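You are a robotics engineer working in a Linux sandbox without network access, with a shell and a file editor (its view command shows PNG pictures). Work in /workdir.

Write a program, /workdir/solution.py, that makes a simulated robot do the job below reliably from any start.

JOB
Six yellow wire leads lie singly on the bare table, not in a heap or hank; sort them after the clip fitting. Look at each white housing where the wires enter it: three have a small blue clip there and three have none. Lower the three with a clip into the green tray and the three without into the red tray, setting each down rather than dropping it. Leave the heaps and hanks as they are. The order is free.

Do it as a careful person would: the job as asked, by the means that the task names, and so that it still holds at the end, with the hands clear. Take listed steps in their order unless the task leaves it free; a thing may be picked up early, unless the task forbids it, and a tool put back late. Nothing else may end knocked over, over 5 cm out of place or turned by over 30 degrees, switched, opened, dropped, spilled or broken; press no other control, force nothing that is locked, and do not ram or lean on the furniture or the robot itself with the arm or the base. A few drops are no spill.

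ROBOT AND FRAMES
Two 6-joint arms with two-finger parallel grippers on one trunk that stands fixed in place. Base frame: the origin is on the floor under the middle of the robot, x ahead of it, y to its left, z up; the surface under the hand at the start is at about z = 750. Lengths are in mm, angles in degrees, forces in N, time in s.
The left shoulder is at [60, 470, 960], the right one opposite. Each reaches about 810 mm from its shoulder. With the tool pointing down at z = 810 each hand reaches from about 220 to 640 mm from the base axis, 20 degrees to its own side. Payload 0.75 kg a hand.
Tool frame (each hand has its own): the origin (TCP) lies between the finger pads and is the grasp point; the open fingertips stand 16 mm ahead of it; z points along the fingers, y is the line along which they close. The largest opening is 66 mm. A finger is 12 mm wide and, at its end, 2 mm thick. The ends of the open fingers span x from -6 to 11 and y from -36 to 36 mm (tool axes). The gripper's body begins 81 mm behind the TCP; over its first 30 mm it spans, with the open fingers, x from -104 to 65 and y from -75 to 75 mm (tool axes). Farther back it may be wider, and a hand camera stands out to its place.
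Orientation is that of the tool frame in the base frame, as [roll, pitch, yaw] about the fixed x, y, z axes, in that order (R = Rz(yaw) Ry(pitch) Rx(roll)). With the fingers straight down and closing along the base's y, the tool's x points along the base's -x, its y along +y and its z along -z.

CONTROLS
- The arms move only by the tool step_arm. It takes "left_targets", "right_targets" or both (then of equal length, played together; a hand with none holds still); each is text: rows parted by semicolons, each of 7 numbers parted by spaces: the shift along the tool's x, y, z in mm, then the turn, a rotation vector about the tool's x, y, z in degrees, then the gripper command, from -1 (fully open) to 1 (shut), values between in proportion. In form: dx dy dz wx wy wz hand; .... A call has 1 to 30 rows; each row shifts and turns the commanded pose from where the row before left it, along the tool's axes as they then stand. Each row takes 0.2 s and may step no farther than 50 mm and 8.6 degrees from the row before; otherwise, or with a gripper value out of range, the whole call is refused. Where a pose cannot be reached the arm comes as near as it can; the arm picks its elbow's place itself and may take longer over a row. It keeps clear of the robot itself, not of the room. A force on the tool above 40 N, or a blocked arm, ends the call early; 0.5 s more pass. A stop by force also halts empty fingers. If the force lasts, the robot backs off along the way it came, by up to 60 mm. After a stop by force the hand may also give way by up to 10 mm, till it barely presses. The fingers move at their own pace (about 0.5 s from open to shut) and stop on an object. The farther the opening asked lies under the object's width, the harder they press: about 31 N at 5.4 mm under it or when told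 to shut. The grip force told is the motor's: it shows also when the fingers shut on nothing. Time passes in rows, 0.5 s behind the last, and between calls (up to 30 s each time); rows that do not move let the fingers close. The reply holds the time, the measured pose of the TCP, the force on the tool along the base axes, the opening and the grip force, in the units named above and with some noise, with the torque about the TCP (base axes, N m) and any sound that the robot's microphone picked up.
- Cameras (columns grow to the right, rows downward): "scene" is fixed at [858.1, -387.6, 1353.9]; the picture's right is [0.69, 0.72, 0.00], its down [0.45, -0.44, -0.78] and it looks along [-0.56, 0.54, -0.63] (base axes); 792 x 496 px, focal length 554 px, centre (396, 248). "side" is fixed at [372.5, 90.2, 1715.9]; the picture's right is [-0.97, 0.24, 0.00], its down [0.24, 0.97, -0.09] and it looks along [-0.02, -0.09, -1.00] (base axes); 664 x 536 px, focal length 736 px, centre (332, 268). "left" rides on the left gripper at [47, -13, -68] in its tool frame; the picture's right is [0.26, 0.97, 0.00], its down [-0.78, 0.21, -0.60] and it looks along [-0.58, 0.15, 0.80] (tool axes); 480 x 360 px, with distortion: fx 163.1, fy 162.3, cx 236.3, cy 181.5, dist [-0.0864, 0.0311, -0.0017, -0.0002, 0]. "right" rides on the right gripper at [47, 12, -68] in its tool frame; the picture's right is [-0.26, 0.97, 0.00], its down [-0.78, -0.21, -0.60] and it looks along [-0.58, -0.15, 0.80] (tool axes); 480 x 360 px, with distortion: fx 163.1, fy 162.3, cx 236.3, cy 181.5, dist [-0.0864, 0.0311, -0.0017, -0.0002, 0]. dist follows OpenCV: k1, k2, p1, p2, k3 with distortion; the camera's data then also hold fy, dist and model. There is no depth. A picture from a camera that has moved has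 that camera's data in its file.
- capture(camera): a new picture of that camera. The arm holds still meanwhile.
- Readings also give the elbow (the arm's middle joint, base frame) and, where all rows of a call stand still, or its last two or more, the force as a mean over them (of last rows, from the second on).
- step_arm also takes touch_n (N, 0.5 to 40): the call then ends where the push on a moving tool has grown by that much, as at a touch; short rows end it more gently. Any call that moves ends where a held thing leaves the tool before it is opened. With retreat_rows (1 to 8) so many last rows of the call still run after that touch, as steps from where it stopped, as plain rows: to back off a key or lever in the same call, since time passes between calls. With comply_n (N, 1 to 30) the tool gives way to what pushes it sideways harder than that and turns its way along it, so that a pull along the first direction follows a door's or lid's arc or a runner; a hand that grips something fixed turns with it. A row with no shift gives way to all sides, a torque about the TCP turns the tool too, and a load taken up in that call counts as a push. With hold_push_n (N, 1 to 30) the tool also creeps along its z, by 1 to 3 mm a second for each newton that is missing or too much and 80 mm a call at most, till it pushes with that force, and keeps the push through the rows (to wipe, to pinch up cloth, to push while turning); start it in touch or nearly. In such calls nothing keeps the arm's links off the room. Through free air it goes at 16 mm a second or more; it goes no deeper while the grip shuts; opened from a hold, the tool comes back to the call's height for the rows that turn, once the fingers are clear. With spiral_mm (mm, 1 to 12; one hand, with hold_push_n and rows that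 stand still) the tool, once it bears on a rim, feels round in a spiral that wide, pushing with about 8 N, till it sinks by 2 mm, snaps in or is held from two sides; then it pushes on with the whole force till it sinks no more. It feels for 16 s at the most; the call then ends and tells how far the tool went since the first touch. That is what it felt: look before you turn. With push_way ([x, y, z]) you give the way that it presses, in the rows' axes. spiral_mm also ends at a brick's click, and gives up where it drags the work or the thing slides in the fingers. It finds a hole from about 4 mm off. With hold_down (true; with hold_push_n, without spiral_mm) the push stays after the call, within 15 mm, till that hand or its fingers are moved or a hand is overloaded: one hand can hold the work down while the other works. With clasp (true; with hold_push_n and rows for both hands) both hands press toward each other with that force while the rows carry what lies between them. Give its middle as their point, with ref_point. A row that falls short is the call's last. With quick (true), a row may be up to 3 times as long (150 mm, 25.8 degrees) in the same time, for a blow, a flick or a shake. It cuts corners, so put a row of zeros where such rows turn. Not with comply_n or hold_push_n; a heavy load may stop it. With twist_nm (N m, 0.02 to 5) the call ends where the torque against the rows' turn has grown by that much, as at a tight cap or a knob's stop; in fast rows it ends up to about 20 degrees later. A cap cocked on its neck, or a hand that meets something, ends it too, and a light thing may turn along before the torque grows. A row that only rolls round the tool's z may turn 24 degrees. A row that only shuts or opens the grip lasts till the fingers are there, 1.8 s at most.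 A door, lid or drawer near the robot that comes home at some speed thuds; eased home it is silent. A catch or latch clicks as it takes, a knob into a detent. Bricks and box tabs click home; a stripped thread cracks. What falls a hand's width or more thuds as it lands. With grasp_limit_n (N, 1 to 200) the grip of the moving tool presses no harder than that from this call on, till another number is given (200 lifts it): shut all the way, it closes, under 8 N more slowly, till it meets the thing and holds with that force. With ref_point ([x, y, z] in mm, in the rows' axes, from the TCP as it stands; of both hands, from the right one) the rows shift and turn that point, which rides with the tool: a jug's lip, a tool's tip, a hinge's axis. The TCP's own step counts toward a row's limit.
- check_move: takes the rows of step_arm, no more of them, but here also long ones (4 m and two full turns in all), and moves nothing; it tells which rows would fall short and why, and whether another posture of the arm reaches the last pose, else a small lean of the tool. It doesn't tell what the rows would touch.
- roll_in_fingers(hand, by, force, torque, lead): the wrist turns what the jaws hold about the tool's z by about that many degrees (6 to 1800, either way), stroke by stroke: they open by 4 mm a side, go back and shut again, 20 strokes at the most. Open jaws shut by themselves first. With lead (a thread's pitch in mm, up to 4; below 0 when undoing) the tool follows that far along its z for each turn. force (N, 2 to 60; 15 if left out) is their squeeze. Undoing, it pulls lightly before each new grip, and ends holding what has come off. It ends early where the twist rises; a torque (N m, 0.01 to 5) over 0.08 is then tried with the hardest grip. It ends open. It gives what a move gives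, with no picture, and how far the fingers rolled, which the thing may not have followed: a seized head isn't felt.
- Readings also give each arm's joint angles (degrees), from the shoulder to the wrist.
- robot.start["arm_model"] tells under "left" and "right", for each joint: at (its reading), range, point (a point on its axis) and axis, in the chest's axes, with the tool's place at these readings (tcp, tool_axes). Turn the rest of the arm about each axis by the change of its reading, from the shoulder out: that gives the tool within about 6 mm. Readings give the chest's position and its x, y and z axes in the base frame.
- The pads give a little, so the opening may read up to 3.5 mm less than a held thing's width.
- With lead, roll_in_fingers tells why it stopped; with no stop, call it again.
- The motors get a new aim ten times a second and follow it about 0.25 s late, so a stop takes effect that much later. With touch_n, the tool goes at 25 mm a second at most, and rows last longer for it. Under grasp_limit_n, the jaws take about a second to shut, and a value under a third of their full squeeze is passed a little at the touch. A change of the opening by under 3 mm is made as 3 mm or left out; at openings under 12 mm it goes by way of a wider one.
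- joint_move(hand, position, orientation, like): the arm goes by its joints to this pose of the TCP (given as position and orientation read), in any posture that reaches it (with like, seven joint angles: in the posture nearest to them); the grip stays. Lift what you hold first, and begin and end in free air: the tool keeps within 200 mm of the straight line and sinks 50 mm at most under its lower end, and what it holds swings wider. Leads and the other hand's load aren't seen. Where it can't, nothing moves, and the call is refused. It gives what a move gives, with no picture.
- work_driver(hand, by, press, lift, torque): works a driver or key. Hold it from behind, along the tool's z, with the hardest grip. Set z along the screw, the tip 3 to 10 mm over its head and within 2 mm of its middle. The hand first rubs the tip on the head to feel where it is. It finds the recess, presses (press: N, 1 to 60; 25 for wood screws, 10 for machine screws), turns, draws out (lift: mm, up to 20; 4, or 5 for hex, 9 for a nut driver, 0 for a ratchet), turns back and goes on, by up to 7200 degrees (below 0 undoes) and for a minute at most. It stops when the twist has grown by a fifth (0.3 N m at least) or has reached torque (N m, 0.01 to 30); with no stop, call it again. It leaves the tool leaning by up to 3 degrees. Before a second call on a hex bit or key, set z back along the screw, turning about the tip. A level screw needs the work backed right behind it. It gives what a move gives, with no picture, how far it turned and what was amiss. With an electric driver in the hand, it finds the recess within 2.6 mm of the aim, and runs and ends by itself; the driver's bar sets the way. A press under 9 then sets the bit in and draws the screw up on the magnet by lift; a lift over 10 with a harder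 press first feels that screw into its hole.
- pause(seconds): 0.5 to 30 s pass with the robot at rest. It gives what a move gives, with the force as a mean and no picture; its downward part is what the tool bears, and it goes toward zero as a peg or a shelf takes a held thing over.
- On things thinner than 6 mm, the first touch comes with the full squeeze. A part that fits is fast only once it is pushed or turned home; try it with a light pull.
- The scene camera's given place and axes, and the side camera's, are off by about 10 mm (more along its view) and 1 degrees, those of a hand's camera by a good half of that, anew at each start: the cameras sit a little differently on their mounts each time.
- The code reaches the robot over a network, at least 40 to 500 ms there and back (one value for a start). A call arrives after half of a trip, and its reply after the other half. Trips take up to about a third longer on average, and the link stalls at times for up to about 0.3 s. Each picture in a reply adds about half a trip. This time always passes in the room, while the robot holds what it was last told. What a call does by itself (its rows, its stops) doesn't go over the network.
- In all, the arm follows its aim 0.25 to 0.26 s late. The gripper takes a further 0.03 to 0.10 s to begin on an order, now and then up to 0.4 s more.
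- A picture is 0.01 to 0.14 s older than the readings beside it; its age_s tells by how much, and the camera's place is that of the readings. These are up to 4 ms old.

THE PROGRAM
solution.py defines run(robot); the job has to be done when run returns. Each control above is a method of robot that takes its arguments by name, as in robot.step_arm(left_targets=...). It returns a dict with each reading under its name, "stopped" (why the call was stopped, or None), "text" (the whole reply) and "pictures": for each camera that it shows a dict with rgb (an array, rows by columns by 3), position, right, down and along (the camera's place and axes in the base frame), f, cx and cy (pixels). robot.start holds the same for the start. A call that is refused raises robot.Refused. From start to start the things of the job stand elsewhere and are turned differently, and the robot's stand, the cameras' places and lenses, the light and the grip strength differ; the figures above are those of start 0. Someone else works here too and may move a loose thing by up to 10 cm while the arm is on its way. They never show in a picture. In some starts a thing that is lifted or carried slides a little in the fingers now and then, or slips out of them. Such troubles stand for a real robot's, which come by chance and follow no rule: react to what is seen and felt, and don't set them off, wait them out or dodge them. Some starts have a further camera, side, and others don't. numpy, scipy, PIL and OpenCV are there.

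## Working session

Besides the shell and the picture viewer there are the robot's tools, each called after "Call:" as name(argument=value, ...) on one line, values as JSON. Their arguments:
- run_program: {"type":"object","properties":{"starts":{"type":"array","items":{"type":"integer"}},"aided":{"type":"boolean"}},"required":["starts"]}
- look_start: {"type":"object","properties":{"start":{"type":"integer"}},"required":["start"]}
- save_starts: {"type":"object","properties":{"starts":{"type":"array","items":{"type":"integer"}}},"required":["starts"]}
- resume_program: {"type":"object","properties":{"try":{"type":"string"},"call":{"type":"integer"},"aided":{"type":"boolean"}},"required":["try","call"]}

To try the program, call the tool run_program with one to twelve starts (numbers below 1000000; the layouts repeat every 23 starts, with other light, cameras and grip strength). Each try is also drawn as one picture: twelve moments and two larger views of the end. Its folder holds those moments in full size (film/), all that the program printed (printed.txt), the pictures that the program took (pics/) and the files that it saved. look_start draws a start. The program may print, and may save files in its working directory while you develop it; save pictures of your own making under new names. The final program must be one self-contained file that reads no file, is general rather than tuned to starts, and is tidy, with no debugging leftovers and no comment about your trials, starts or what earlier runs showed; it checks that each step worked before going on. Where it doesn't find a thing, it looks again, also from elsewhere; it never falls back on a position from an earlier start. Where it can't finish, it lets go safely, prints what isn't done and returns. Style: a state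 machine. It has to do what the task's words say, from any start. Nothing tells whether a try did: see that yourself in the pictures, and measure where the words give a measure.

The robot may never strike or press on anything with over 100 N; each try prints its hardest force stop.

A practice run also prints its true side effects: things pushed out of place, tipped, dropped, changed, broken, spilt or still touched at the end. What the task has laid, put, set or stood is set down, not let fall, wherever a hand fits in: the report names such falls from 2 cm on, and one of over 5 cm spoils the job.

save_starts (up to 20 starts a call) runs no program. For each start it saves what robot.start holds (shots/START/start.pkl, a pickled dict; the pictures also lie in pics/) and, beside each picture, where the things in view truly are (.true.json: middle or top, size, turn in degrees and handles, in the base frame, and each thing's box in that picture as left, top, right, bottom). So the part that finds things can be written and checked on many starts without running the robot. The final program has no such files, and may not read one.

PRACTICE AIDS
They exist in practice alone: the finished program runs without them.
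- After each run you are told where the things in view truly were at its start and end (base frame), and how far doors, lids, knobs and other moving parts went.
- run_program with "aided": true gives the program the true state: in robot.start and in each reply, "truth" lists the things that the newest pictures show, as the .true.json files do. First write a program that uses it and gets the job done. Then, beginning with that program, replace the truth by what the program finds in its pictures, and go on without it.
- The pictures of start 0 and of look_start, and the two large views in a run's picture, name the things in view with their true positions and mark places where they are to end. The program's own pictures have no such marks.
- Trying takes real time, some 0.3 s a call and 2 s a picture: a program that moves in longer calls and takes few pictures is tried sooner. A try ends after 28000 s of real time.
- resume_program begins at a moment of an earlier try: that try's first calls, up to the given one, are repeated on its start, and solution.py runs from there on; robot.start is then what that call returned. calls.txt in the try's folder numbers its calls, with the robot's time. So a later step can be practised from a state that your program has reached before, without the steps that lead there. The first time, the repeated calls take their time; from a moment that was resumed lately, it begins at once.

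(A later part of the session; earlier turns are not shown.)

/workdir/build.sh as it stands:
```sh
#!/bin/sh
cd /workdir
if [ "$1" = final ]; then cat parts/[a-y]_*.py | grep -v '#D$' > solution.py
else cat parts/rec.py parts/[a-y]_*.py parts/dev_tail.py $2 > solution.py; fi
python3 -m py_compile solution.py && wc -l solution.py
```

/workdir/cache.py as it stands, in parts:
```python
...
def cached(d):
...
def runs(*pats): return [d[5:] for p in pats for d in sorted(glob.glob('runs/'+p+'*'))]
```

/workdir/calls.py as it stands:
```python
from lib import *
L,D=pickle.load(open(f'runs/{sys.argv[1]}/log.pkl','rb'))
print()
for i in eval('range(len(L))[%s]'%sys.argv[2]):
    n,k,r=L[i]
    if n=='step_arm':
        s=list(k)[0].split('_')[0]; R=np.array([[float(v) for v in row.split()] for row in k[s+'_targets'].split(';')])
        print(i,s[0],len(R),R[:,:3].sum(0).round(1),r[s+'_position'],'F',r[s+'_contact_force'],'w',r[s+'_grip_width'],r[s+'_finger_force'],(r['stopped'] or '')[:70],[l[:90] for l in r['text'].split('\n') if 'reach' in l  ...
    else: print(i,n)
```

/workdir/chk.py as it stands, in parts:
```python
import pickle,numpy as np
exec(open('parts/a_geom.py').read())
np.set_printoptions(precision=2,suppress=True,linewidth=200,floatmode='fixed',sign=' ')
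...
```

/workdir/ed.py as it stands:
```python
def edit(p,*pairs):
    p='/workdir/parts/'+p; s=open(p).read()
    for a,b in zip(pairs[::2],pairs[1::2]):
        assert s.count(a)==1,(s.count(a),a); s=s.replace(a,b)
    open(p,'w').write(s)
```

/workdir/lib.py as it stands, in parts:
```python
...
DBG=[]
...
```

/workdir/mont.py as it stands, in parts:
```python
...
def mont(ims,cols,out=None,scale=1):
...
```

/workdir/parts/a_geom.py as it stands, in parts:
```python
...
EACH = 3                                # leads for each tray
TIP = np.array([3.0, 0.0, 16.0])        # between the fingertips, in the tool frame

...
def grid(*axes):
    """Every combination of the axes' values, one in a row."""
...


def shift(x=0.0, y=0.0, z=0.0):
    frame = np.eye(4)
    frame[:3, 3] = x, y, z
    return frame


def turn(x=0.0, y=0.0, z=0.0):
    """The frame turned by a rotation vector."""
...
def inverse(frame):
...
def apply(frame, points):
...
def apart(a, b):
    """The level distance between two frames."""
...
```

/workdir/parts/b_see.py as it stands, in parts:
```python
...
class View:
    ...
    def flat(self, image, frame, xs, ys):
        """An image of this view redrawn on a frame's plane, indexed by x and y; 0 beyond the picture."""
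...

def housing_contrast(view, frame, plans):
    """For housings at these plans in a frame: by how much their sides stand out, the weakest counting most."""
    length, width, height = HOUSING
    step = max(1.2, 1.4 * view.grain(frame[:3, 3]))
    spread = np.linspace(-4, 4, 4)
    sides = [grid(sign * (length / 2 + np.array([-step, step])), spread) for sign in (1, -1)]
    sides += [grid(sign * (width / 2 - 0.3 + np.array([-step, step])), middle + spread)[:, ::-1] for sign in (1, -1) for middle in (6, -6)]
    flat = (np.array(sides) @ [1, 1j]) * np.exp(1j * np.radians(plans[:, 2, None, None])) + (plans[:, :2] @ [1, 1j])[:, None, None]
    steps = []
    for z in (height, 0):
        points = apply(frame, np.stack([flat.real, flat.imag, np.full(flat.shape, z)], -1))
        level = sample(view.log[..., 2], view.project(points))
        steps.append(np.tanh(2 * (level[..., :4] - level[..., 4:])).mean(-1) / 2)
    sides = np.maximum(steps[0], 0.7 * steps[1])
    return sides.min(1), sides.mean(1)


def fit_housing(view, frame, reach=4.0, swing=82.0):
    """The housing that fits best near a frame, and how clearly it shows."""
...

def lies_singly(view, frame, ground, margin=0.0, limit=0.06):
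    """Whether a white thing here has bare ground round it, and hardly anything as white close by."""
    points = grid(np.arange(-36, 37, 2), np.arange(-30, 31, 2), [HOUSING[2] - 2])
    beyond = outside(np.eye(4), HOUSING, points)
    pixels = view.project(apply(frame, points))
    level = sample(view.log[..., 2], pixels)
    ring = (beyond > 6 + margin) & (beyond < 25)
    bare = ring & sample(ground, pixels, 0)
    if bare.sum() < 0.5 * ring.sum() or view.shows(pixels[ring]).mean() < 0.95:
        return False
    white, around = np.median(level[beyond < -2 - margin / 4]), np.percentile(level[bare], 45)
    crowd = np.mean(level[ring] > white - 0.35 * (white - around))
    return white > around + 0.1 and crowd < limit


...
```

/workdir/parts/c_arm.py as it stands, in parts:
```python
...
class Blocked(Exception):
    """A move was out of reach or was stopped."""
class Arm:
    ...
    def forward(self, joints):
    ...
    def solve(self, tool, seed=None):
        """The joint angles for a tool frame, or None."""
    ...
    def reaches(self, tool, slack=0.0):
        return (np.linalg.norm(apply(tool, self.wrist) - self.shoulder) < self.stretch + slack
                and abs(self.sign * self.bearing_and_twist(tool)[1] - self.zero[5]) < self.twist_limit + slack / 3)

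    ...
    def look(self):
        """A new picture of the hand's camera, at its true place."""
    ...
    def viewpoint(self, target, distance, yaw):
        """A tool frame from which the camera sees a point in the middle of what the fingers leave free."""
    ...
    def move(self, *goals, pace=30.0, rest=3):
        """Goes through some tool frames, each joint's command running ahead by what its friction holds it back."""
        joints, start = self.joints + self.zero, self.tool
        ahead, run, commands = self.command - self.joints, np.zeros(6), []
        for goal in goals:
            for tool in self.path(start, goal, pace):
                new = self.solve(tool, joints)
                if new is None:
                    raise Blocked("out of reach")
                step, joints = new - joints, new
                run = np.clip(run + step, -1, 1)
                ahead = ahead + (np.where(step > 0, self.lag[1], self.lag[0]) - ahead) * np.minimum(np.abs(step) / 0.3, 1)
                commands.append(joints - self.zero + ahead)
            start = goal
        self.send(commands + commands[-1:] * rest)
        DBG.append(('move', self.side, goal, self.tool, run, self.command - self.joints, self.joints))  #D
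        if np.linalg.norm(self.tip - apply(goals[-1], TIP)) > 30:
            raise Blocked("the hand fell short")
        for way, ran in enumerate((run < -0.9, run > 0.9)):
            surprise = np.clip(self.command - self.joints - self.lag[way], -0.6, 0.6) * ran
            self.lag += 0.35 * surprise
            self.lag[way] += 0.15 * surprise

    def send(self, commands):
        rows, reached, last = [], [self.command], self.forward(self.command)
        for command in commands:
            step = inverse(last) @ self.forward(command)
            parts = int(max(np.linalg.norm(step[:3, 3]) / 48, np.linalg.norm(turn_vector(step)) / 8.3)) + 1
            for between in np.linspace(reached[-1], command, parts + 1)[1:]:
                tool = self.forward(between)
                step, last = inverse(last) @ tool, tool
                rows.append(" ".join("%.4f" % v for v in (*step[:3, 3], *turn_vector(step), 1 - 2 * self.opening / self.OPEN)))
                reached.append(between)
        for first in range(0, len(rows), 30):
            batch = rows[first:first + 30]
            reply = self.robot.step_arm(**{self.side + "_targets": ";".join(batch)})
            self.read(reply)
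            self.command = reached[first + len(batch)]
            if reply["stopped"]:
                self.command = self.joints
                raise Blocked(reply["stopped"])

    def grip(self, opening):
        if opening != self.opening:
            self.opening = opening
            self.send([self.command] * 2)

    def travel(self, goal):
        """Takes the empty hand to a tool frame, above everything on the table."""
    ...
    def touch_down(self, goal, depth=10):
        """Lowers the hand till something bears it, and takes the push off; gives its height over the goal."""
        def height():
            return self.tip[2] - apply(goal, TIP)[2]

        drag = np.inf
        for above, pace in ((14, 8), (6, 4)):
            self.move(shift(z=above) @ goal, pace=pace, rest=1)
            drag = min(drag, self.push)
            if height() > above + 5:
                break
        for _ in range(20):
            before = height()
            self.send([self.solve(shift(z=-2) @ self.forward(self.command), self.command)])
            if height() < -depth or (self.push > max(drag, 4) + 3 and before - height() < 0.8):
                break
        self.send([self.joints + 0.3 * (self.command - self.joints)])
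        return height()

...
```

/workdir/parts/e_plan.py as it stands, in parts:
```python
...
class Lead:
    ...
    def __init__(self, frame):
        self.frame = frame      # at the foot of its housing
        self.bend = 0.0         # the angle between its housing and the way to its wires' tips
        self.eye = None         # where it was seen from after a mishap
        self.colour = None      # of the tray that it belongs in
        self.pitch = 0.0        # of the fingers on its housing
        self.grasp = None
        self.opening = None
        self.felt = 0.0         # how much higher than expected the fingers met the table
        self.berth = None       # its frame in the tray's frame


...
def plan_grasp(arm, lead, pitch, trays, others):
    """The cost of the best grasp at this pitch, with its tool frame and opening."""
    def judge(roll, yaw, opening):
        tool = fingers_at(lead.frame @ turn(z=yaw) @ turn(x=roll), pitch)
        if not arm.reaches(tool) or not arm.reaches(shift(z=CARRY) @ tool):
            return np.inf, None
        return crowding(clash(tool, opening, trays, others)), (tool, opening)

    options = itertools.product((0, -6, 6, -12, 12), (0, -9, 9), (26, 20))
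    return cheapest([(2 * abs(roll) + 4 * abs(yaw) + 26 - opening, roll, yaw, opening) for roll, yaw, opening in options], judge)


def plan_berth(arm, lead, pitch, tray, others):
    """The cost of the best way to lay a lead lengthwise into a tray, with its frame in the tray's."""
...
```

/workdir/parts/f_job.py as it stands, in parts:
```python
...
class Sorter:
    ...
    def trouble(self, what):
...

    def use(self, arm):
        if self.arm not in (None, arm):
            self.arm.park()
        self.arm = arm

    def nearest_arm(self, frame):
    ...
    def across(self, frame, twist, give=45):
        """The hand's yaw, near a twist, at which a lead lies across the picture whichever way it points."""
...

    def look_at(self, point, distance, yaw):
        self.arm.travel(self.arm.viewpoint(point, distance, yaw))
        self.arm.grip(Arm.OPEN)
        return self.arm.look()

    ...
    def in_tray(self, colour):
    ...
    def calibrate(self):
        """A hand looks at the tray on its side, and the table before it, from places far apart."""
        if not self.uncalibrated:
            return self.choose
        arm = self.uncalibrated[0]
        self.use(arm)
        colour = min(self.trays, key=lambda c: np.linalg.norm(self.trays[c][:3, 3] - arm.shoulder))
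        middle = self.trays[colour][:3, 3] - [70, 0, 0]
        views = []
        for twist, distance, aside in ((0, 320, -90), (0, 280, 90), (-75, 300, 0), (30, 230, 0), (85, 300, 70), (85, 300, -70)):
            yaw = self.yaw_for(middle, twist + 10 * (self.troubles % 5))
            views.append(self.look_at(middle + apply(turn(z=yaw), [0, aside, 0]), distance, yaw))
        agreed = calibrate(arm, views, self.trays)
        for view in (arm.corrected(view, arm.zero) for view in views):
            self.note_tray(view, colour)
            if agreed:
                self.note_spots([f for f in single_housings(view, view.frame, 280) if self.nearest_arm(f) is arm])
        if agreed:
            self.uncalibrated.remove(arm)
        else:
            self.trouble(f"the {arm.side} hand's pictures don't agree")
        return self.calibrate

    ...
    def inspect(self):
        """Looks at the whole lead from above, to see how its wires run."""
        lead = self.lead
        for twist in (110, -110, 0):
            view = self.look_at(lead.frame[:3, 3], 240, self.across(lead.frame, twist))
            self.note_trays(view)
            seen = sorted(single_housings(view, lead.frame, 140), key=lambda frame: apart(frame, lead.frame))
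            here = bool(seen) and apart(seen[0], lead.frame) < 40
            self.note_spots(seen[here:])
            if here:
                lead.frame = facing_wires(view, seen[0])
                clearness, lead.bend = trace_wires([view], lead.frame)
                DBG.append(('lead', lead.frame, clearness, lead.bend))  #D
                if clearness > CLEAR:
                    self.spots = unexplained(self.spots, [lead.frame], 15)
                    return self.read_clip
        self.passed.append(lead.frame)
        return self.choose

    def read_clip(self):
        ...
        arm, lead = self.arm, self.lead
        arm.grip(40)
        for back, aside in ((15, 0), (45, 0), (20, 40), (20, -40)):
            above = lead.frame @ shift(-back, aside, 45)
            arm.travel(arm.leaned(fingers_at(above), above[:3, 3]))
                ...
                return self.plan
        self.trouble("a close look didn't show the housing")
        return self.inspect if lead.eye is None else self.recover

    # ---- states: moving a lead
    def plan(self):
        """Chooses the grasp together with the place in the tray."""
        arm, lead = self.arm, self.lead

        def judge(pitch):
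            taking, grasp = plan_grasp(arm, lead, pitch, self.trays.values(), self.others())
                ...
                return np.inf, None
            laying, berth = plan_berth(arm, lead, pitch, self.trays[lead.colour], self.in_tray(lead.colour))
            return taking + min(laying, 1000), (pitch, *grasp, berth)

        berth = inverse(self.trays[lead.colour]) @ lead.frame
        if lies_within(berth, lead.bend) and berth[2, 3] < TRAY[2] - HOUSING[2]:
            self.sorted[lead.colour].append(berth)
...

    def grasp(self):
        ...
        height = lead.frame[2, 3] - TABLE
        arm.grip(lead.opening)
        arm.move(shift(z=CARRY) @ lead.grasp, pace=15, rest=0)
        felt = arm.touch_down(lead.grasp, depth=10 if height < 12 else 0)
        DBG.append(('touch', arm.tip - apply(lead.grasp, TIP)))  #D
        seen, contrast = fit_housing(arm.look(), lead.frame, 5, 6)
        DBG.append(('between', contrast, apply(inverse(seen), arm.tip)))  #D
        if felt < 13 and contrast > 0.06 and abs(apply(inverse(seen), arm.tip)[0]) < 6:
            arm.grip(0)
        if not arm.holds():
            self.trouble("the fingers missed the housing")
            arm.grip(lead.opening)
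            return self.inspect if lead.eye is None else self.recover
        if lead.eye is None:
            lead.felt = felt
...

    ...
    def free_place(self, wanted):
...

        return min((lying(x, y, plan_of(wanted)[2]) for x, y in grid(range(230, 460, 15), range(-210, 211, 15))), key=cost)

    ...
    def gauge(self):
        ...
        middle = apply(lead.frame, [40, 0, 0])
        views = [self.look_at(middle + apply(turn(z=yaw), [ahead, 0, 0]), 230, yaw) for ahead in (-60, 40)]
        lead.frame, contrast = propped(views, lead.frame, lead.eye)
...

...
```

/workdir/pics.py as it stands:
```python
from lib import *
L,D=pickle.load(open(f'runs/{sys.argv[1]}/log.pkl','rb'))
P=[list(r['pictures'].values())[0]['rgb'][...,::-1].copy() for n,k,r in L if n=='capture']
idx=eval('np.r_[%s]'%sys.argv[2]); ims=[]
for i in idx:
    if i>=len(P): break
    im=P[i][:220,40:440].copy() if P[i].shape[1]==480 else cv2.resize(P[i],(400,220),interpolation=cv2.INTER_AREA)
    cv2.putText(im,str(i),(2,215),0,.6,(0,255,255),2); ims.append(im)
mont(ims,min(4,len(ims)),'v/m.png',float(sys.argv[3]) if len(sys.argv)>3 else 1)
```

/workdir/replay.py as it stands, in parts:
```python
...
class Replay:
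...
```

Call:
run_program(starts=[37,41], aided=true)

```text
start 37: the program ran to its end; ended at 746 s after 344 calls; force stops 2, the hardest at 54 N; side effects: none; picture: runs/019_start37/film.png
truly, at the start (base frame, mm): finished wire lead middle [400.0, 132.0, 754.0], turned 0.0 degrees; pass tray middle [549.0, 163.0, 763.0], turned -146.0 degrees; finished wire lead middle [400.0, -88.0, 754.0], turned 0.0 degrees; rework tray middle [503.0, -77.0, 763.0], turned -90.0 degrees; finished wire lead middle [340.0, 132.0, 754.0], turned 0.0 degrees; finished wire lead middle [340.0, -88.0, 754.0], turned 0.0 degrees; finished wire lead middle [280.0, 132.0, 754.0], turned 0.0 degrees; finished wire lead middle [280.0, -88.0, 754.0], turned 0.0 degrees; checker power switch middle [588.0, 3.0, 791.0], turned to -12.0 degrees (shut -12.0, open 12.0); flexible wire lead middle [575.0, 310.0, 783.0], turned 122.0 degrees; checker test key middle [588.0, -35.0, 794.0], slid to -0.0 (shut 0.0, open 3.0); flexible wire lead middle [601.0, 310.0, 775.0], turned 135.0 degrees; banded lead hank middle [611.0, 342.0, 769.0], turned -90.0 degrees; clip checker middle [615.0, -35.0, 778.0], turned -90.0 degrees; parts scale tare button middle [489.0, -314.0, 769.0], slid to -0.0 (shut 0.0, open 2.0)
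truly, at the end (base frame, mm): finished wire lead middle [595.0, 203.0, 760.0], turned -41.0 degrees; pass tray middle [547.0, 163.0, 763.0], turned -146.0 degrees; finished wire lead middle [498.0, -140.0, 759.0], turned 175.0 degrees; rework tray middle [501.0, -78.0, 763.0], turned -91.0 degrees; finished wire lead middle [487.0, 139.0, 758.0], turned 113.0 degrees; finished wire lead middle [520.0, -139.0, 758.0], turned 177.0 degrees; finished wire lead middle [507.0, 112.0, 758.0], turned 128.0 degrees; finished wire lead middle [476.0, -140.0, 758.0], turned -177.0 degrees; parts scale tare button middle [489.0, -314.0, 769.0], slid to -0.0 (shut 0.0, open 2.0); flexible wire lead middle [575.0, 310.0, 783.0], turned 122.0 degrees; banded lead hank middle [611.0, 342.0, 769.0], turned -90.0 degrees; parts scale middle [575.0, -259.0, 759.0], turned -90.0 degrees; flexible wire lead middle [601.0, 310.0, 775.0], turned 135.0 degrees; retainer clip middle [574.0, 482.0, 752.0], turned 170.0 degrees; retainer clip middle [588.0, 474.0, 760.0], turned 62.0 degrees; retainer clip middle [593.0, 478.0, 764.0], turned -26.0 degrees
truly, parts that move: checker power switch turns from -12 (shut) to 12 (open) degrees: -12 at the start, -12 to -12 on the way, -12 at the end; checker test key slides from 0 (shut) to 3 (open) mm: -0 at the start, -0 to -0 on the way, -0 at the end; parts scale tare button slides from 0 (shut) to 2 (open) mm: -0 at the start, -0 to -0 on the way, -0 at the end
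TEST force_stop
Trying again: stopped in row 16 (right hand): the force on the tool passed its limit at 40 N (the readings are from after the stop); the commanded pose is now the measured one
TEST lead_moved
Trying again: a close look didn't show the housing
TEST tray_moved
Trying again: the red tray isn't quite where it was
TEST late_move
Trying again: the fingers missed the housing
TEST tray_moved
Trying again: the red tray isn't quite where it was
TEST lead_moved
Trying again: a close look didn't show the housing
Trying again: the fingers missed the housing
TEST force_stop
Trying again: stopped in row 13 (left hand): the force on the tool passed its limit at 54 N (the readings are from after the stop); the commanded pose is now the measured one
TEST tray_moved
Trying again: the green tray isn't quite where it was
Done: three leads with a clip lie in the green tray, three without in the red one.

start 41: the program ran to its end; ended at 780 s after 476 calls; force stops 0; side effects: none; picture: runs/019_start41/film.png
truly, at the start (base frame, mm): finished wire lead middle [350.0, 132.0, 754.0], turned 0.0 degrees; pass tray middle [464.0, 157.0, 763.0], turned -136.0 degrees; finished wire lead middle [350.0, -88.0, 754.0], turned 0.0 degrees; rework tray middle [453.0, -77.0, 763.0], turned -90.0 degrees; finished wire lead middle [290.0, 132.0, 754.0], turned 0.0 degrees; finished wire lead middle [290.0, -88.0, 754.0], turned 0.0 degrees; finished wire lead middle [230.0, 132.0, 754.0], turned 0.0 degrees; finished wire lead middle [230.0, -88.0, 754.0], turned 0.0 degrees; checker test key middle [538.0, -35.0, 794.0], slid to -0.0 (shut 0.0, open 3.0); parts scale tare button middle [439.0, -314.0, 769.0], slid to -0.0 (shut 0.0, open 2.0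); checker power switch middle [538.0, 3.0, 791.0], turned to -12.0 degrees (shut -12.0, open 12.0); retainer clip middle [290.0, 122.0, 755.0], turned 0.0 degrees; parts scale middle [525.0, -259.0, 759.0], turned -90.0 degrees; clip checker middle [565.0, -35.0, 778.0], turned -90.0 degrees; flexible wire lead middle [525.0, 310.0, 783.0], turned 122.0 degrees; flexible wire lead middle [551.0, 310.0, 775.0], turned 135.0 degrees
truly, at the end (base frame, mm): finished wire lead middle [350.0, 132.0, 754.0], turned 0.0 degrees; pass tray middle [464.0, 157.0, 763.0], turned -136.0 degrees; finished wire lead middle [350.0, -88.0, 754.0], turned 0.0 degrees; rework tray middle [453.0, -77.0, 763.0], turned -90.0 degrees; finished wire lead middle [290.0, 132.0, 754.0], turned 0.0 degrees; finished wire lead middle [290.0, -88.0, 754.0], turned 0.0 degrees; finished wire lead middle [230.0, 132.0, 754.0], turned 0.0 degrees; finished wire lead middle [229.0, -89.0, 754.0], turned 0.0 degrees; parts scale tare button middle [439.0, -314.0, 769.0], slid to -0.0 (shut 0.0, open 2.0); flexible wire lead middle [525.0, 310.0, 783.0], turned 122.0 degrees; banded lead hank middle [561.0, 342.0, 769.0], turned -90.0 degrees; retainer clip middle [350.0, 122.0, 755.0], turned 0.0 degrees; flexible wire lead middle [551.0, 310.0, 775.0], turned 135.0 degrees; retainer clip middle [524.0, 482.0, 752.0], turned 170.0 degrees; retainer clip middle [538.0, 474.0, 760.0], turned 62.0 degrees; parts scale middle [525.0, -259.0, 759.0], turned -90.0 degrees
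truly, parts that move: checker test key slides from 0 (shut) to 3 (open) mm: -0 at the start, -0 to -0 on the way, -0 at the end; parts scale tare button slides from 0 (shut) to 2 (open) mm: -0 at the start, -0 to -0 on the way, -0 at the end; checker power switch turns from -12 (shut) to 12 (open) degrees: -12 at the start, -12 to -12 on the way, -12 at the end
TEST force_stop
no stop 9.0
Trying again: the fingers missed the housing
TEST lead_moved
Trying again: a close look didn't show the housing
Trying again: the fingers missed the housing
TEST late_move
Trying again: the fingers missed the housing
Trying again: the fingers missed the housing
Trying again: the fingers missed the housing
TEST lead_moved
Trying again: a close look didn't show the housing
Trying again: the fingers missed the housing
TEST force_stop
no stop 8.4
Trying again: the hand fell short
Trying again: the hand fell short
Trying again: the hand fell short
Trying again: the hand fell short
Trying again: the fingers missed the housing
Trying again: the hand fell short
Trying again: the fingers missed the housing
Trying again: the fingers missed the housing
Trying again: the fingers missed the housing
Trying again: the fingers missed the housing
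Trying again: the fingers missed the housing
Trying again: the hand fell short
Trying again: the fingers missed the housing
Trying again: the fingers missed the housing
Trying again: the hand fell short
Trying again: the hand fell short
Trying again: the hand fell short
Trying again: the hand fell short
Trying again: the hand fell short
Trying again: the hand fell short
Trying again: the hand fell short
Trying again: the hand fell short
Not done, since the hand fell short. Leads still missing: 3 in the red tray and 3 in the green tray
```

```bash
cd /workdir && python3 rep.py 019_start37 +between | tr '\n' ' '; python3 rep.py 019_start41 | sed -n 3,7p | cut -c1-400; python3 - <<'E'
from lib import *
L,D=pickle.load(open('runs/019_start41/log.pkl','rb'))
print([(e[1],e[2]) for e in D if e[0]=='state'][:14])
n=0
for i,(name,k,r) in enumerate(L):
    if name=='step_arm':
        t=r['text'].split('\n'); x=[l for l in t if ':' not in l[:28] or 'reach' in l or 'command' in l]
        if any('reach' in l or 'command' in l for l in x): 
            n+=1
            if n<4: print(i,x)
print(n)
E
```

```text
 ===== 019_start37 0.36 [1.5 1.0 1.6];  0.32 [1.4 2.7 1.6];  0.04 [2.0 -4.3 2.1];  0.37 [1.5 0.1 2.1];  0.05 [-0.2 -1.1 3.7];  0.09 [-0.8 -1.5 0.5];  0.26 [2.4 0.2 3.5];  0.13 [1.4 -0.1 3.9];  CALIBRATE@1 [-0.0 -0.7 0.3 2.7 -2.4 4.5] [0.4 1.3 1.8] (4 6) (6 3 1 1) 1.00; 
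 CALIBRATE@7 [-0.0 -0.1 -0.3 2.1 1.0 -2.1] [0.4 1.5 2.1] (6 4) (4 6 2 1 1 1) 1.00; 
 CALIBRATE@13 
 CHOOSE@13  INSPECT@13 [223.3 -84.1 -89.5 750.0] 0.22 -7.54;  READ_CLIP@14 [223.8 -84.3 -88.1 750.0] 0.40 0.00 0.21 [0.2 0.5 1.4]; 
 PLAN@15 24.94 0 26 [-0.0 0.0 0.0] [-62.6 18.0 4.4 4.0] [0.1 -0.0] -8.90;  GRASP@15 [-2.9 -10.5 8.3]; 0.31 [10.4 -3.0 8.3];  INSPECT@16 [223.0 -84.5 -89.5 750.0] 0.19 -7.54;  READ_CLIP@17 [283.2 -112.8 -90.5 750.0] -0.00 15.75 0.25 [0.0 8.6 -1.0]; [282.8 -112.4 -88.4 750.0] 0.00 19.75 0.05 [-0.4 8.2 1.1]; [278.3 -119.9 -79.5 750.0] 0.00 0.00 0.09 [7.0 3.7 9.9]; [274.7 -121.4 -86.1 750.0] 0.02 0.00
[('survey', 1), ('calibrate', 4), ('calibrate', 16), ('calibrate', 29), ('choose', 29), ('inspect', 29), ('read_clip', 31), ('plan', 34), ('grasp', 34), ('inspect', 61), ('read_clip', 64), ('inspect', 73), ('read_clip', 76), ('plan', 79)]
35 ["right hand out of reach, approached as far as the arm can: row 10 (row 10: the arm would meet the robot's body; short by 3.0 mm and 0.0 degrees)", "right joints allow a turn about the tool's z of: [0.0, 0.0]"]
191 ["right hand out of reach, approached as far as the arm can: row 14 (row 14: the arm would meet the robot's body; short by 3.0 mm and 0.0 degrees)", "right joints allow a turn about the tool's z of: [0.0, 0.0]"]
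324 ["right hand out of reach, approached as far as the arm can: row 1 (row 1: the arm would meet the robot's body; short by 4.0 mm and 1.0 degrees)", "right joints allow a turn about the tool's z of: [0.0, 0.0]"]
7
```

```bash
cd /workdir && python3 calls.py 019_start41 34:41; python3 calls.py 019_start41 56:60;  python3 - <<'E'
from lib import *
L,D=pickle.load(open('runs/019_start41/log.pkl','rb'))
k=[k for k,e in enumerate(D) if e[0]=='state' and e[1]=='grasp'][0]
np.set_printoptions(precision=1)
for e in D[k:k+34]:
    if e[0]=='move': print(apply(e[2],TIP),apply(e[3],TIP)-apply(e[2],TIP),e[5])
    elif e[0]=='state': print(e[1])
print(L[35][2]['text'][:600])
E
```

```text
34 r 5 [-30.70  -1.30  19.70] [229.6, -41.1, 784.2] F [-4.9, -13.3, 4.5] w 40.0 0.1  []
35 r 20 [  6.10   3.40  50.90] [227.5, -43.1, 764.8] F [0.0, -4.9, 9.0] w 40.0 0.1  ['right hand out of reach, approached as far as the arm can: row 10 (row 10: the arm would m']
36 r 8 [ -9.00  -6.40 -87.00] [227.5, -42.9, 831.6] F [-0.8, 1.5, -8.2] w 40.0 0.0  []
37 r 2 [ 0.00  0.00  0.00] [227.8, -42.3, 832.7] F [1.5, 4.9, -6.6] w 26.0 0.1  []
38 r 4 [ 43.40   2.70   7.80] [226.9, -82.1, 828.6] F [5.6, 15.9, -4.8] w 26.0 0.0  []
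39 r 8 [  7.60   3.00  42.90] [225.6, -84.9, 798.1] F [1.0, 1.6, 5.4] w 26.0 0.1  []
40 r 1 [-0.00  0.00  2.00] [225.8, -84.7, 797.5] F [1.0, 3.8, 5.3] w 26.0 0.1  []

56 r 1 [-0.00  0.00  2.00] [227.3, -87.5, 764.8] F [-1.7, -5.4, 8.4] w 25.9 0.0  []
57 r 1 [-0.00  0.00  2.00] [227.4, -87.4, 764.8] F [-1.5, -4.5, 8.1] w 25.8 0.1  []
58 r 1 [-0.00  0.00  2.00] [227.4, -87.4, 764.8] F [-1.7, -4.3, 9.4] w 25.8 0.1  []
59 r 1 [ -2.20  -1.90 -26.00] [226.1, -92.4, 772.6] F [-1.1, -4.5, -8.1] w 26.0 0.1  []
grasp
[223.8 -44.3 770.0] [ 0.9  2.1  0.7] [ 0.2  0.3  0.1  0.7 -0.3 -0.5]
[223.8 -44.3 722.0] [-0.9 -0.2 29.0] [-0.1  4.1  0.4  0.7 -3.9 -0.5]
[222.9 -44.6 791.0] [-1.7  0.2 27.0] [-0.2  1.2  1.1  0.4 -4.1 -0.2]
[223.8 -84.3 789.0] [-2.4  0.8 25.8] [-0.2  1.8  1.6  0.4 -4.5 -0.4]
[223.8 -84.3 764.0] [-3.1 -1.6 20.4] [-0.4  4.1  0.7  0.5 -3.6 -0.4]
inspect
[208.8 -84.8 911.4] [-0.6  2.1 26.1] [-0.1  0.7  3.1  0.4 -5.0  0.1]
read_clip
[274.5 -97.9 795.0] [-3.1 -2.2 18.0] [-0.4  4.0  1.1  0.4 -4.3 -0.6]
[274.2 -67.9 795.0] [-1.8 -1.9 17.3] [-0.2  4.0  1.1  0.6 -4.2 -0.3]
[314.4 -92.5 795.0] [-1.2 -1.0 16.5] [-0.3  4.1  1.5  0.2 -4.6 -0.2]
[234.4 -93.3 795.0] [-0.2 -3.2 13.9] [-0.1  4.4  1.3  0.5 -4.7 -0.4]
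inspect
[ 259.7 -111.3  911.4] [  0.4   2.4  15.1] [-0.3  0.7  2.9  0.1 -5.0  0.3]
read_clip
[282.5 -68.4 795.0] [-2.4 -3.4  6.3] [-0.2  4.0  0.9  0.2 -3.9 -0.6]
plan
grasp
[284.2 -83.8 789.0] [-2.8 -1.7  2.2] [-0.5  2.0  1.3  0.3 -4.4 -0.0]
[284.2 -83.8 764.0] [-0.2 -2.8  8.0] [-0.3  4.7  0.4  0.3 -4.0 -0.2]
clock: 80.8
left_position: [300.0, 352.6, 1005.7]
left_orientation: [176.9, -0.9, 175.2]
left_contact_force: [3.0, -2.3, -0.8]
left_ft_torque: [-0.05, 0.0, 0.0]
left_grip_width: 66.0
left_finger_force: 0.0
left_joint angles: [27.9, -15.0, 0.0, 116.5, -2.5, 80.6, 23.5]
left_elbow: [41.9, 479.1, 1264.9]
right_position: [227.5, -43.1, 764.8]
right_orientation: [-178.2, -0.3, -88.6]
right_contact_force: [0.0, -4.9, 9.0]
right_ft_torque: [-0.04, 0.24, 0.0]
right_grip_width: 40.0
right_finger_force: 0.1
right_joint angles: [69.3, 37.7, 0.0, 93.2, -2.4, 48.7, -20.6]
right_elbow: [141.1, -254.0, 1160.
```

```bash
cd /workdir && python3 - <<'E'
from ed import edit
edit('c_arm.py','''        return (np.linalg.norm(apply(tool, self.wrist) - self.shoulder) < self.stretch + slack
''','''        body = apply(tool, GRIPPER)
        return (np.linalg.norm(apply(tool, self.wrist) - self.shoulder) < self.stretch + slack
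                and np.all((body[:, 0] > PLATFORM[0]) | (body[:, 2] > PLATFORM[1]))
''','''    def send(self, commands):
''','''    def send(self, commands):
        """Plays some joint commands as rows; tells whether the robot took them all in full."""
''','''                raise Blocked(reply["stopped"])
''','''                raise Blocked(reply["stopped"])
            if "out of reach" in reply["text"]:
                self.command = self.joints + np.clip(self.command - self.joints, *self.lag)
                return False
        return True
''','''        self.send(commands + commands[-1:] * rest)
''','''        taken = self.send(commands + commands[-1:] * rest)
''','''        if np.linalg.norm(self.tip - apply(goals[-1], TIP)) > 30:
            raise Blocked("the hand fell short")
''','','''-0.6, 0.6) * ran
            self.lag += 0.35 * surprise
            self.lag[way] += 0.15 * surprise
''','''-0.6, 0.6) * ran * taken
            self.lag += 0.35 * surprise
            self.lag[way] += 0.15 * surprise
        if np.linalg.norm(self.tip - apply(goals[-1], TIP)) > 30:
            raise Blocked("the hand fell short")
''','''            self.send([self.solve(shift(z=-2) @ self.forward(self.command), self.command)])
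            if height() < -depth or''','''            taken = self.send([self.solve(shift(z=-2) @ self.forward(self.command), self.command)])
            if not taken or height() < -depth or''')
edit('a_geom.py','''TIP = np''','''PLATFORM = (178.0, 855.0)               # the gripper keeps ahead of this x or above this z
TIP = np''','''def shift(x''','''GRIPPER = grid([-104, 65], [-75, 75], [-81])   # the corners of its body, in the tool frame


def shift(x''')
edit('e_plan.py','(0, -6, 6, -12, 12)','(0, -8, 8, -14, 14)')
edit('f_job.py','range(230, 460, 15)','range(260, 460, 15)')
E
cat > t16.py <<'E'
from cache import *
ims=[]
for d in runs(*sys.argv[1:]):
    rb=Replay(d); P=[]
    for e in rb.D:
        if e[0]=='close': p=e[1]
        if e[0]=='between': P.append((p,e[1]))
    for v,(f,c) in zip([v for v in cached(d) if v.state=='grasp'],P):
        im=v.flat(v.rgb,f@shift(z=8),np.arange(-24,30,1/3),np.arange(-18,18,1/3)).astype(np.uint8)[...,::-1].copy()
        cv2.putText(im,'%.2f'%c,(2,12),0,.45,(255,0,255),1); ims.append(im)
mont(ims,14,'v/m.png',1)
E
python3 t16.py 019_start37
```

```text
(no output)
```

View /workdir/v/m.png

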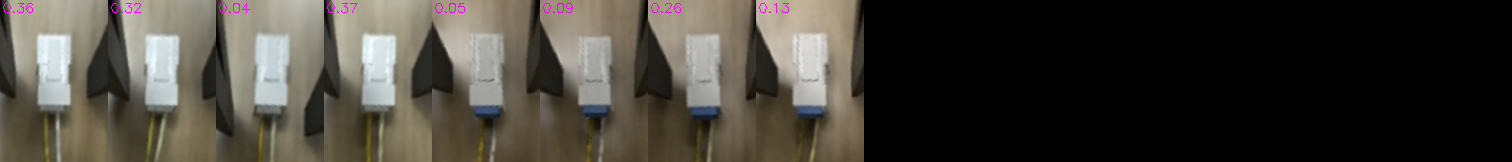

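```bash
cd /workdir && python3 - <<'E'
from ed import edit
edit('b_see.py','def housing_contrast(view, frame, plans):','def housing_contrast(view, frame, plans, step=1.2):','step = max(1.2, 1.4','step = max(step, 1.4',
'''def lies_singly(''','''def shows_housing(view, frame):
    """Whether a housing lies within a few millimetres of a frame."""
    return housing_contrast(view, frame, grid(range(-4, 5), range(-4, 5), [0]), step=3)[0].max() > 0.08


def lies_singly(''')
edit('f_job.py','''        seen, contrast = fit_housing(arm.look(), lead.frame, 5, 6)
        DBG.append(('between', contrast, apply(inverse(seen), arm.tip)))  #D
        if felt < 13 and contrast > 0.06 and abs(apply(inverse(seen), arm.tip)[0]) < 6:
''','''        if felt < 13 and apart(arm.tool, lead.grasp) < 8 and shows_housing(arm.look(), lead.frame):
''')
E
cat > t16.py <<'E'
from cache import *
for d in runs(*sys.argv[1:]):
    rb=Replay(d); P={}
    for e in rb.D:
        if e[0]=='close': p=e[1]
        if e[0]=='state' and e[1]=='grasp': P[sum(n=='capture' for n,_,_ in rb.L[:e[2]])]=p
    print(d,np.array([[housing_contrast(v,P[v.i]@shift(x=x),grid(range(-4,5),range(-4,5),[0]),3)[0].max() for x in(0,)] for v in cached(d) if v.state=='grasp']).T)
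E
python3 t16.py 019
cat > test_swap.py <<'E'

_blue=blue_area
def blue_area(view,frame): return 0 if _blue(view,frame)>9 else 20
E
./build.sh dev test_swap.py
```

```text
019_start37 [[ 0.37  0.32  0.34  0.38  0.17  0.21  0.29  0.23]]
019_start41 [[ 0.32  0.33  0.21  0.33  0.33  0.33  0.34  0.31  0.34  0.35  0.37  0.37  0.37  0.38]]
1275 solution.py
```

Call:
run_program(starts=[41,44], aided=true)

```text
start 41: the program ran to its end; ended at 886 s after 436 calls; force stops 0; side effects: none; picture: runs/020_start41/film.png
truly, at the start (base frame, mm): finished wire lead middle [350.0, 132.0, 754.0], turned 0.0 degrees; pass tray middle [464.0, 157.0, 763.0], turned -136.0 degrees; finished wire lead middle [350.0, -88.0, 754.0], turned 0.0 degrees; rework tray middle [453.0, -77.0, 763.0], turned -90.0 degrees; finished wire lead middle [290.0, 132.0, 754.0], turned 0.0 degrees; finished wire lead middle [290.0, -88.0, 754.0], turned 0.0 degrees; finished wire lead middle [230.0, 132.0, 754.0], turned 0.0 degrees; finished wire lead middle [230.0, -88.0, 754.0], turned 0.0 degrees; checker test key middle [538.0, -35.0, 794.0], slid to -0.0 (shut 0.0, open 3.0); parts scale tare button middle [439.0, -314.0, 769.0], slid to -0.0 (shut 0.0, open 2.0); checker power switch middle [538.0, 3.0, 791.0], turned to -12.0 degrees (shut -12.0, open 12.0); retainer clip middle [290.0, 122.0, 755.0], turned 0.0 degrees; parts scale middle [525.0, -259.0, 759.0], turned -90.0 degrees; clip checker middle [565.0, -35.0, 778.0], turned -90.0 degrees; flexible wire lead middle [525.0, 310.0, 783.0], turned 122.0 degrees; flexible wire lead middle [551.0, 310.0, 775.0], turned 135.0 degrees
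truly, at the end (base frame, mm): finished wire lead middle [350.0, 132.0, 754.0], turned 0.0 degrees; pass tray middle [464.0, 157.0, 763.0], turned -136.0 degrees; finished wire lead middle [350.0, -88.0, 754.0], turned 0.0 degrees; rework tray middle [453.0, -77.0, 763.0], turned -90.0 degrees; finished wire lead middle [290.0, 132.0, 754.0], turned 0.0 degrees; finished wire lead middle [290.0, -88.0, 754.0], turned 0.0 degrees; finished wire lead middle [230.0, 132.0, 754.0], turned 0.0 degrees; finished wire lead middle [230.0, -88.0, 754.0], turned 0.0 degrees; parts scale tare button middle [439.0, -314.0, 769.0], slid to -0.0 (shut 0.0, open 2.0); flexible wire lead middle [525.0, 310.0, 783.0], turned 122.0 degrees; banded lead hank middle [561.0, 342.0, 769.0], turned -90.0 degrees; parts scale middle [525.0, -259.0, 759.0], turned -90.0 degrees; flexible wire lead middle [551.0, 310.0, 775.0], turned 135.0 degrees; retainer clip middle [524.0, 482.0, 752.0], turned 170.0 degrees; retainer clip middle [538.0, 474.0, 760.0], turned 62.0 degrees; retainer clip middle [543.0, 478.0, 764.0], turned -26.0 degrees
truly, parts that move: checker test key slides from 0 (shut) to 3 (open) mm: -0 at the start, -0 to -0 on the way, -0 at the end; parts scale tare button slides from 0 (shut) to 2 (open) mm: -0 at the start, -0 to -0 on the way, -0 at the end; checker power switch turns from -12 (shut) to 12 (open) degrees: -12 at the start, -12 to -12 on the way, -12 at the end
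Trying again: the fingers missed the housing
Trying again: the fingers missed the housing
Trying again: the fingers missed the housing
Trying again: the fingers missed the housing
Trying again: the fingers missed the housing
Trying again: the fingers missed the housing
Trying again: the fingers missed the housing
Trying again: the fingers missed the housing
Trying again: the fingers missed the housing
Trying again: the fingers missed the housing
Trying again: the fingers missed the housing
Trying again: the fingers missed the housing
Trying again: the fingers missed the housing
Trying again: the fingers missed the housing
Trying again: the fingers missed the housing
Trying again: the fingers missed the housing
Trying again: the fingers missed the housing
Trying again: the fingers missed the housing
Trying again: the fingers missed the housing
Trying again: the fingers missed the housing
Trying again: the fingers missed the housing
Trying again: the fingers missed the housing
Trying again: the fingers missed the housing
Trying again: the fingers missed the housing
Trying again: the fingers missed the housing
Trying again: the fingers missed the housing
Trying again: the fingers missed the housing
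Trying again: the fingers missed the housing
Trying again: the fingers missed the housing
Trying again: the fingers missed the housing
Not done, since the fingers missed the housing. Leads still missing: 3 in the red tray and 3 in the green tray

start 44: the program ran to its end; ended at 762 s after 423 calls; force stops 0; side effects: none; picture: runs/020_start44/film.png
truly, at the start (base frame, mm): finished wire lead middle [450.0, 182.0, 754.0], turned 0.0 degrees; pass tray middle [568.0, 209.0, 763.0], turned -152.0 degrees; finished wire lead middle [450.0, -38.0, 754.0], turned 0.0 degrees; rework tray middle [553.0, -27.0, 763.0], turned -90.0 degrees; finished wire lead middle [390.0, 182.0, 754.0], turned 0.0 degrees; finished wire lead middle [390.0, -38.0, 754.0], turned 0.0 degrees; finished wire lead middle [330.0, 182.0, 754.0], turned 0.0 degrees; finished wire lead middle [330.0, -38.0, 754.0], turned 0.0 degrees; flexible wire lead middle [625.0, 360.0, 783.0], turned 122.0 degrees; checker power switch middle [638.0, 53.0, 791.0], turned to -12.0 degrees (shut -12.0, open 12.0); flexible wire lead middle [651.0, 360.0, 775.0], turned 135.0 degrees; banded lead hank middle [661.0, 392.0, 769.0], turned -90.0 degrees; checker test key middle [638.0, 15.0, 794.0], slid to -0.0 (shut 0.0, open 3.0); parts scale tare button middle [539.0, -264.0, 769.0], slid to -0.0 (shut 0.0, open 2.0)
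truly, at the end (base frame, mm): finished wire lead middle [622.0, 246.0, 758.0], turned -62.0 degrees; pass tray middle [568.0, 206.0, 763.0], turned -150.0 degrees; finished wire lead middle [543.0, 31.0, 767.0], turned 11.0 degrees; rework tray middle [550.0, -27.0, 763.0], turned -90.0 degrees; finished wire lead middle [506.0, 188.0, 758.0], turned 119.0 degrees; finished wire lead middle [556.0, 34.0, 758.0], turned 4.0 degrees; finished wire lead middle [522.0, 159.0, 758.0], turned 114.0 degrees; finished wire lead middle [545.0, 34.0, 758.0], turned 8.0 degrees; parts scale tare button middle [539.0, -264.0, 769.0], slid to -0.0 (shut 0.0, open 2.0); flexible wire lead middle [625.0, 360.0, 783.0], turned 122.0 degrees; banded lead hank middle [661.0, 392.0, 769.0], turned -90.0 degrees; flexible wire lead middle [651.0, 360.0, 775.0], turned 135.0 degrees; parts scale middle [625.0, -209.0, 759.0], turned -90.0 degrees
truly, parts that move: checker power switch turns from -12 (shut) to 12 (open) degrees: -12 at the start, -12 to -12 on the way, -12 at the end; checker test key slides from 0 (shut) to 3 (open) mm: -0 at the start, -0 to -0 on the way, -0 at the end; parts scale tare button slides from 0 (shut) to 2 (open) mm: -0 at the start, -0 to -0 on the way, -0 at the end
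Trying again: the lead met the tray's rim
Trying again: the lead doesn't lie well in its tray
Not done, since no further single lead is to be seen. Leads still missing: 1 in the red tray and 0 in the green tray
```

```bash
cd /workdir && python3 rep.py 020_start41 | sed -n 3,9p | cut -c1-330; python3 calls.py 020_start41 34:46;  python3 rep.py 020_start44 +plan | cut -c1-100; python3 pics.py 020_start41 13:17
```

```text
 CALIBRATE@1 [-0.0 -0.7 0.2 2.7 -2.3 4.5] [0.4 1.3 1.8] (4 6) (6 3 1 1) 1.00; 
 CALIBRATE@7 [-0.0 -0.2 -0.2 2.1 0.8 -2.2] [0.4 1.2 1.9] (6 4) (4 6 2 1 1 1) 1.00; 
 CALIBRATE@13 
 CHOOSE@13  INSPECT@13 [223.3 -84.1 -89.5 750.0] 0.22 -7.54;  READ_CLIP@14 [223.6 -84.6 -88.9 750.0] 0.41 20 0.22 [0.5 0.2 0.5]; 
 PLAN@15 256.05 -20 26 [-18.2 16.1 0.0] [-62.7 18.0 2.9 4.0] [0.1 0.4] -8.08;  GRASP@15 [0.4 -1.3 6.1];  INSPECT@16 [223.0 -84.5 -89.5 750.0] 0.22 -7.54;  READ_CLIP@17 [223.6 -84.7 -89.2 750.0] 0.39 20 0.26 [0.2 0.6 0.3]; 
 PLAN@18 257.36 -20 26 [-18.1 16.2 0.0] [-62.7 18.0 2.6 4.0] [0.1 0.4] -7.81;  GRASP@18 [2.0 -1.1 6.6];  INSPECT@19 [223.0 -84.4 -89.5 750.0] 0.21 -6.71;  READ_CLIP@20 [224.0 -84.8 -88.1 750.0] 0.39 20 0.24 [0.4 1.0 1.4]; 
 PLAN@21 256.10 -20 26 [-18.4 15.8 0.0] [-62.7 18.0 2.9 4.0] [0.1 0.4] -8.07;  GRASP@21 [-0.0 1.1 6.6];  INSPECT@22 [223.7 -84.2 -86.5 750.0] 0.21 -10.82;  READ_CLIP@23 [223.9 -85.0 -88.0 750.0] 0.39 20 0.21 [0.8 0.2 -1.5]; 

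34 r 2 [ 0.00  0.00  0.00] [228.4, -67.0, 805.1] F [-1.6, -1.2, 3.2] w 26.0 0.0  []
35 r 7 [ 6.70 -9.30  5.10] [233.3, -77.9, 800.9] F [-9.0, -17.0, 2.2] w 26.0 0.1  []
36 r 5 [-6.00 -5.70 28.10] [235.2, -80.7, 774.7] F [1.2, 4.9, 4.6] w 26.0 0.0  []
37 r 4 [-5.80 -0.90  4.80] [234.8, -81.2, 766.5] F [-8.1, -18.4, 7.5] w 25.9 0.1  []
38 r 1 [-0.70 -0.40  1.80] [235.1, -80.7, 766.6] F [-9.4, -22.4, 10.9] w 25.7 0.0  []
39 r 1 [ 2.50 -0.40 -3.70] [235.1, -80.6, 766.6] F [-2.8, -5.1, 3.8] w 25.7 0.1  []
40 capture
41 r 19 [  63.30   28.00 -156.60] [217.6, -87.2, 926.9] F [7.1, 16.5, 0.0] w 26.0 0.0  []
42 r 2 [ 0.00  0.00  0.00] [217.5, -87.3, 927.0] F [3.4, 8.6, -3.9] w 66.0 0.2  []
43 capture
44 r 2 [ 0.00  0.00  0.00] [217.3, -87.4, 927.2] F [4.4, 9.8, -2.2] w 40.0 0.1  []
45 r 18 [-15.50  13.50 132.90] [229.2, -70.0, 808.9] F [0.9, 3.4, 5.7] w 40.0 0.0  []

===== 020_start44
1000.00 0 26 [-0.0 0.0 0.0] None False 5.13; 
30.51 0 26 [2.1 0.0 0.0] [-62.7 -18.0 -3.1 4.0] [0.1 0.0] 7.63; 
80.56 -10 26 [-10.0 -0.2 -0.0] [62.1 3.0 -170.2 4.0] [0.1 0.3] -1.48; 
92.98 -10 26 [-10.0 -0.4 -0.0] [62.5 6.0 -175.0 4.0] [0.0 0.3] 4.33; 
65.31 -10 20 [-10.0 -0.4 -0.0] [62.2 9.0 -171.6 4.0] [0.1 0.2] -13.91; 
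1000.00 0 26 [-0.0 0.0 0.0] None False -8.10; 
30.04 0 26 [-0.4 -0.0 -0.0] [-62.8 18.0 2.5 4.0] [0.1 -0.0] -7.01; 
1005.00 10 26 [10.0 0.0 0.0] None False 4.57; 
31.90 10 26 [9.7 -0.1 0.0] [63.0 12.0 179.6 4.0] [0.0 0.2] 3.50; 
```

View /workdir/v/m.png

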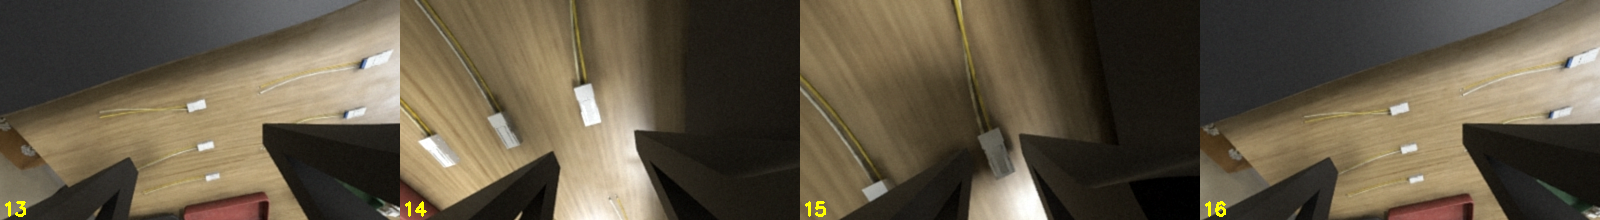

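```bash
cd /workdir && python3 - <<'E'
from ed import edit
edit('e_plan.py','''        self.pitch = 0.0 ''','''        self.tries = 0
        self.doubted = False    # a last look between the open fingers once failed to show it
        self.pitch = 0.0 ''')
edit('f_job.py','''        if felt < 13 and apart(arm.tool, lead.grasp) < 8 and shows_housing(arm.look(), lead.frame):
''','''        # The hand's shadow can hide the housing, so the picture isn't believed twice running.
        lead.doubted = not lead.doubted and not shows_housing(arm.look(), lead.frame)
        if felt < 13 and not lead.doubted:
''','''    def look_at(self, point, distance, yaw):
        self.arm.travel(self.arm.viewpoint(point, distance, yaw))
''','''    def look_at(self, point, distance, yaw, ahead=0.0, aside=0.0):
        self.arm.travel(self.arm.viewpoint(point + apply(turn(z=yaw), [ahead, aside, 0]), distance, yaw))
''','self.look_at(middle + apply(turn(z=yaw), [0, aside, 0]), distance, yaw)','self.look_at(middle, distance, yaw, aside=aside)',
'self.look_at(middle + apply(turn(z=yaw), [ahead, 0, 0]), 230, yaw)','self.look_at(middle, 230, yaw, ahead)',
'''        for twist in (110, -110, 0):
            view = self.look_at(lead.frame[:3, 3], 240, self.across(lead.frame, twist))
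''','''        for twist, aside in ((110, 0), (110, 110), (110, -110), (-110, 0)):
            view = self.look_at(lead.frame[:3, 3], 240, self.across(lead.frame, twist), aside=aside)
''','''above = lead.frame @ shift(-back, aside, 45)''','''above = lead.frame @ shift(-back, aside, 45 + 25 * (lead.tries % 3))''',
'''        self.trouble("a close look didn't show the housing")
        return self.inspect if lead.eye is None else self.recover
''','''        return self.look_again("a close look didn't show the housing")
''','''            self.trouble("the fingers missed the housing")
            arm.grip(lead.opening)
            return self.inspect if lead.eye is None else self.recover
''','''            arm.grip(lead.opening)
            return self.look_again("the housing wasn't found between the fingers")
''','''    def use(self, arm):''','''    def look_again(self, why):
        """The state that looks for the lead anew; after several tries, the other leads go first."""
        self.trouble(why)
        self.lead.tries += 1
        if self.lead.tries > 3:
            self.passed.append(self.lead.frame)
            return self.choose
        return self.inspect if self.lead.eye is None else self.recover

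    def use(self, arm):''',
'''            laying, berth = plan_berth(arm, lead, pitch, self.trays[lead.colour], self.in_tray(lead.colour))
            return taking + min(laying, 1000), (pitch, *grasp, berth)

        berth = inverse(self.trays[lead.colour]) @ lead.frame
''','''            laying, berth = plan_berth(arm, lead, pitch, tray, self.in_tray(lead.colour))
            return taking + min(laying, handing), (pitch, *grasp, berth if laying < handing else None)

        berth = inverse(tray) @ lead.frame
''','''        """Chooses the grasp together with the place in the tray."""
        arm, lead = self.arm, self.lead
''','''        """Chooses the grasp together with the place in the tray."""
        arm, lead, tray = self.arm, self.lead, self.trays[self.lead.colour]
        handing = 1000 if self.nearest_arm(tray) is arm else 35   # the cost of leaving it to the other arm
''')
E
./build.sh dev
```

```text
1284 solution.py
```

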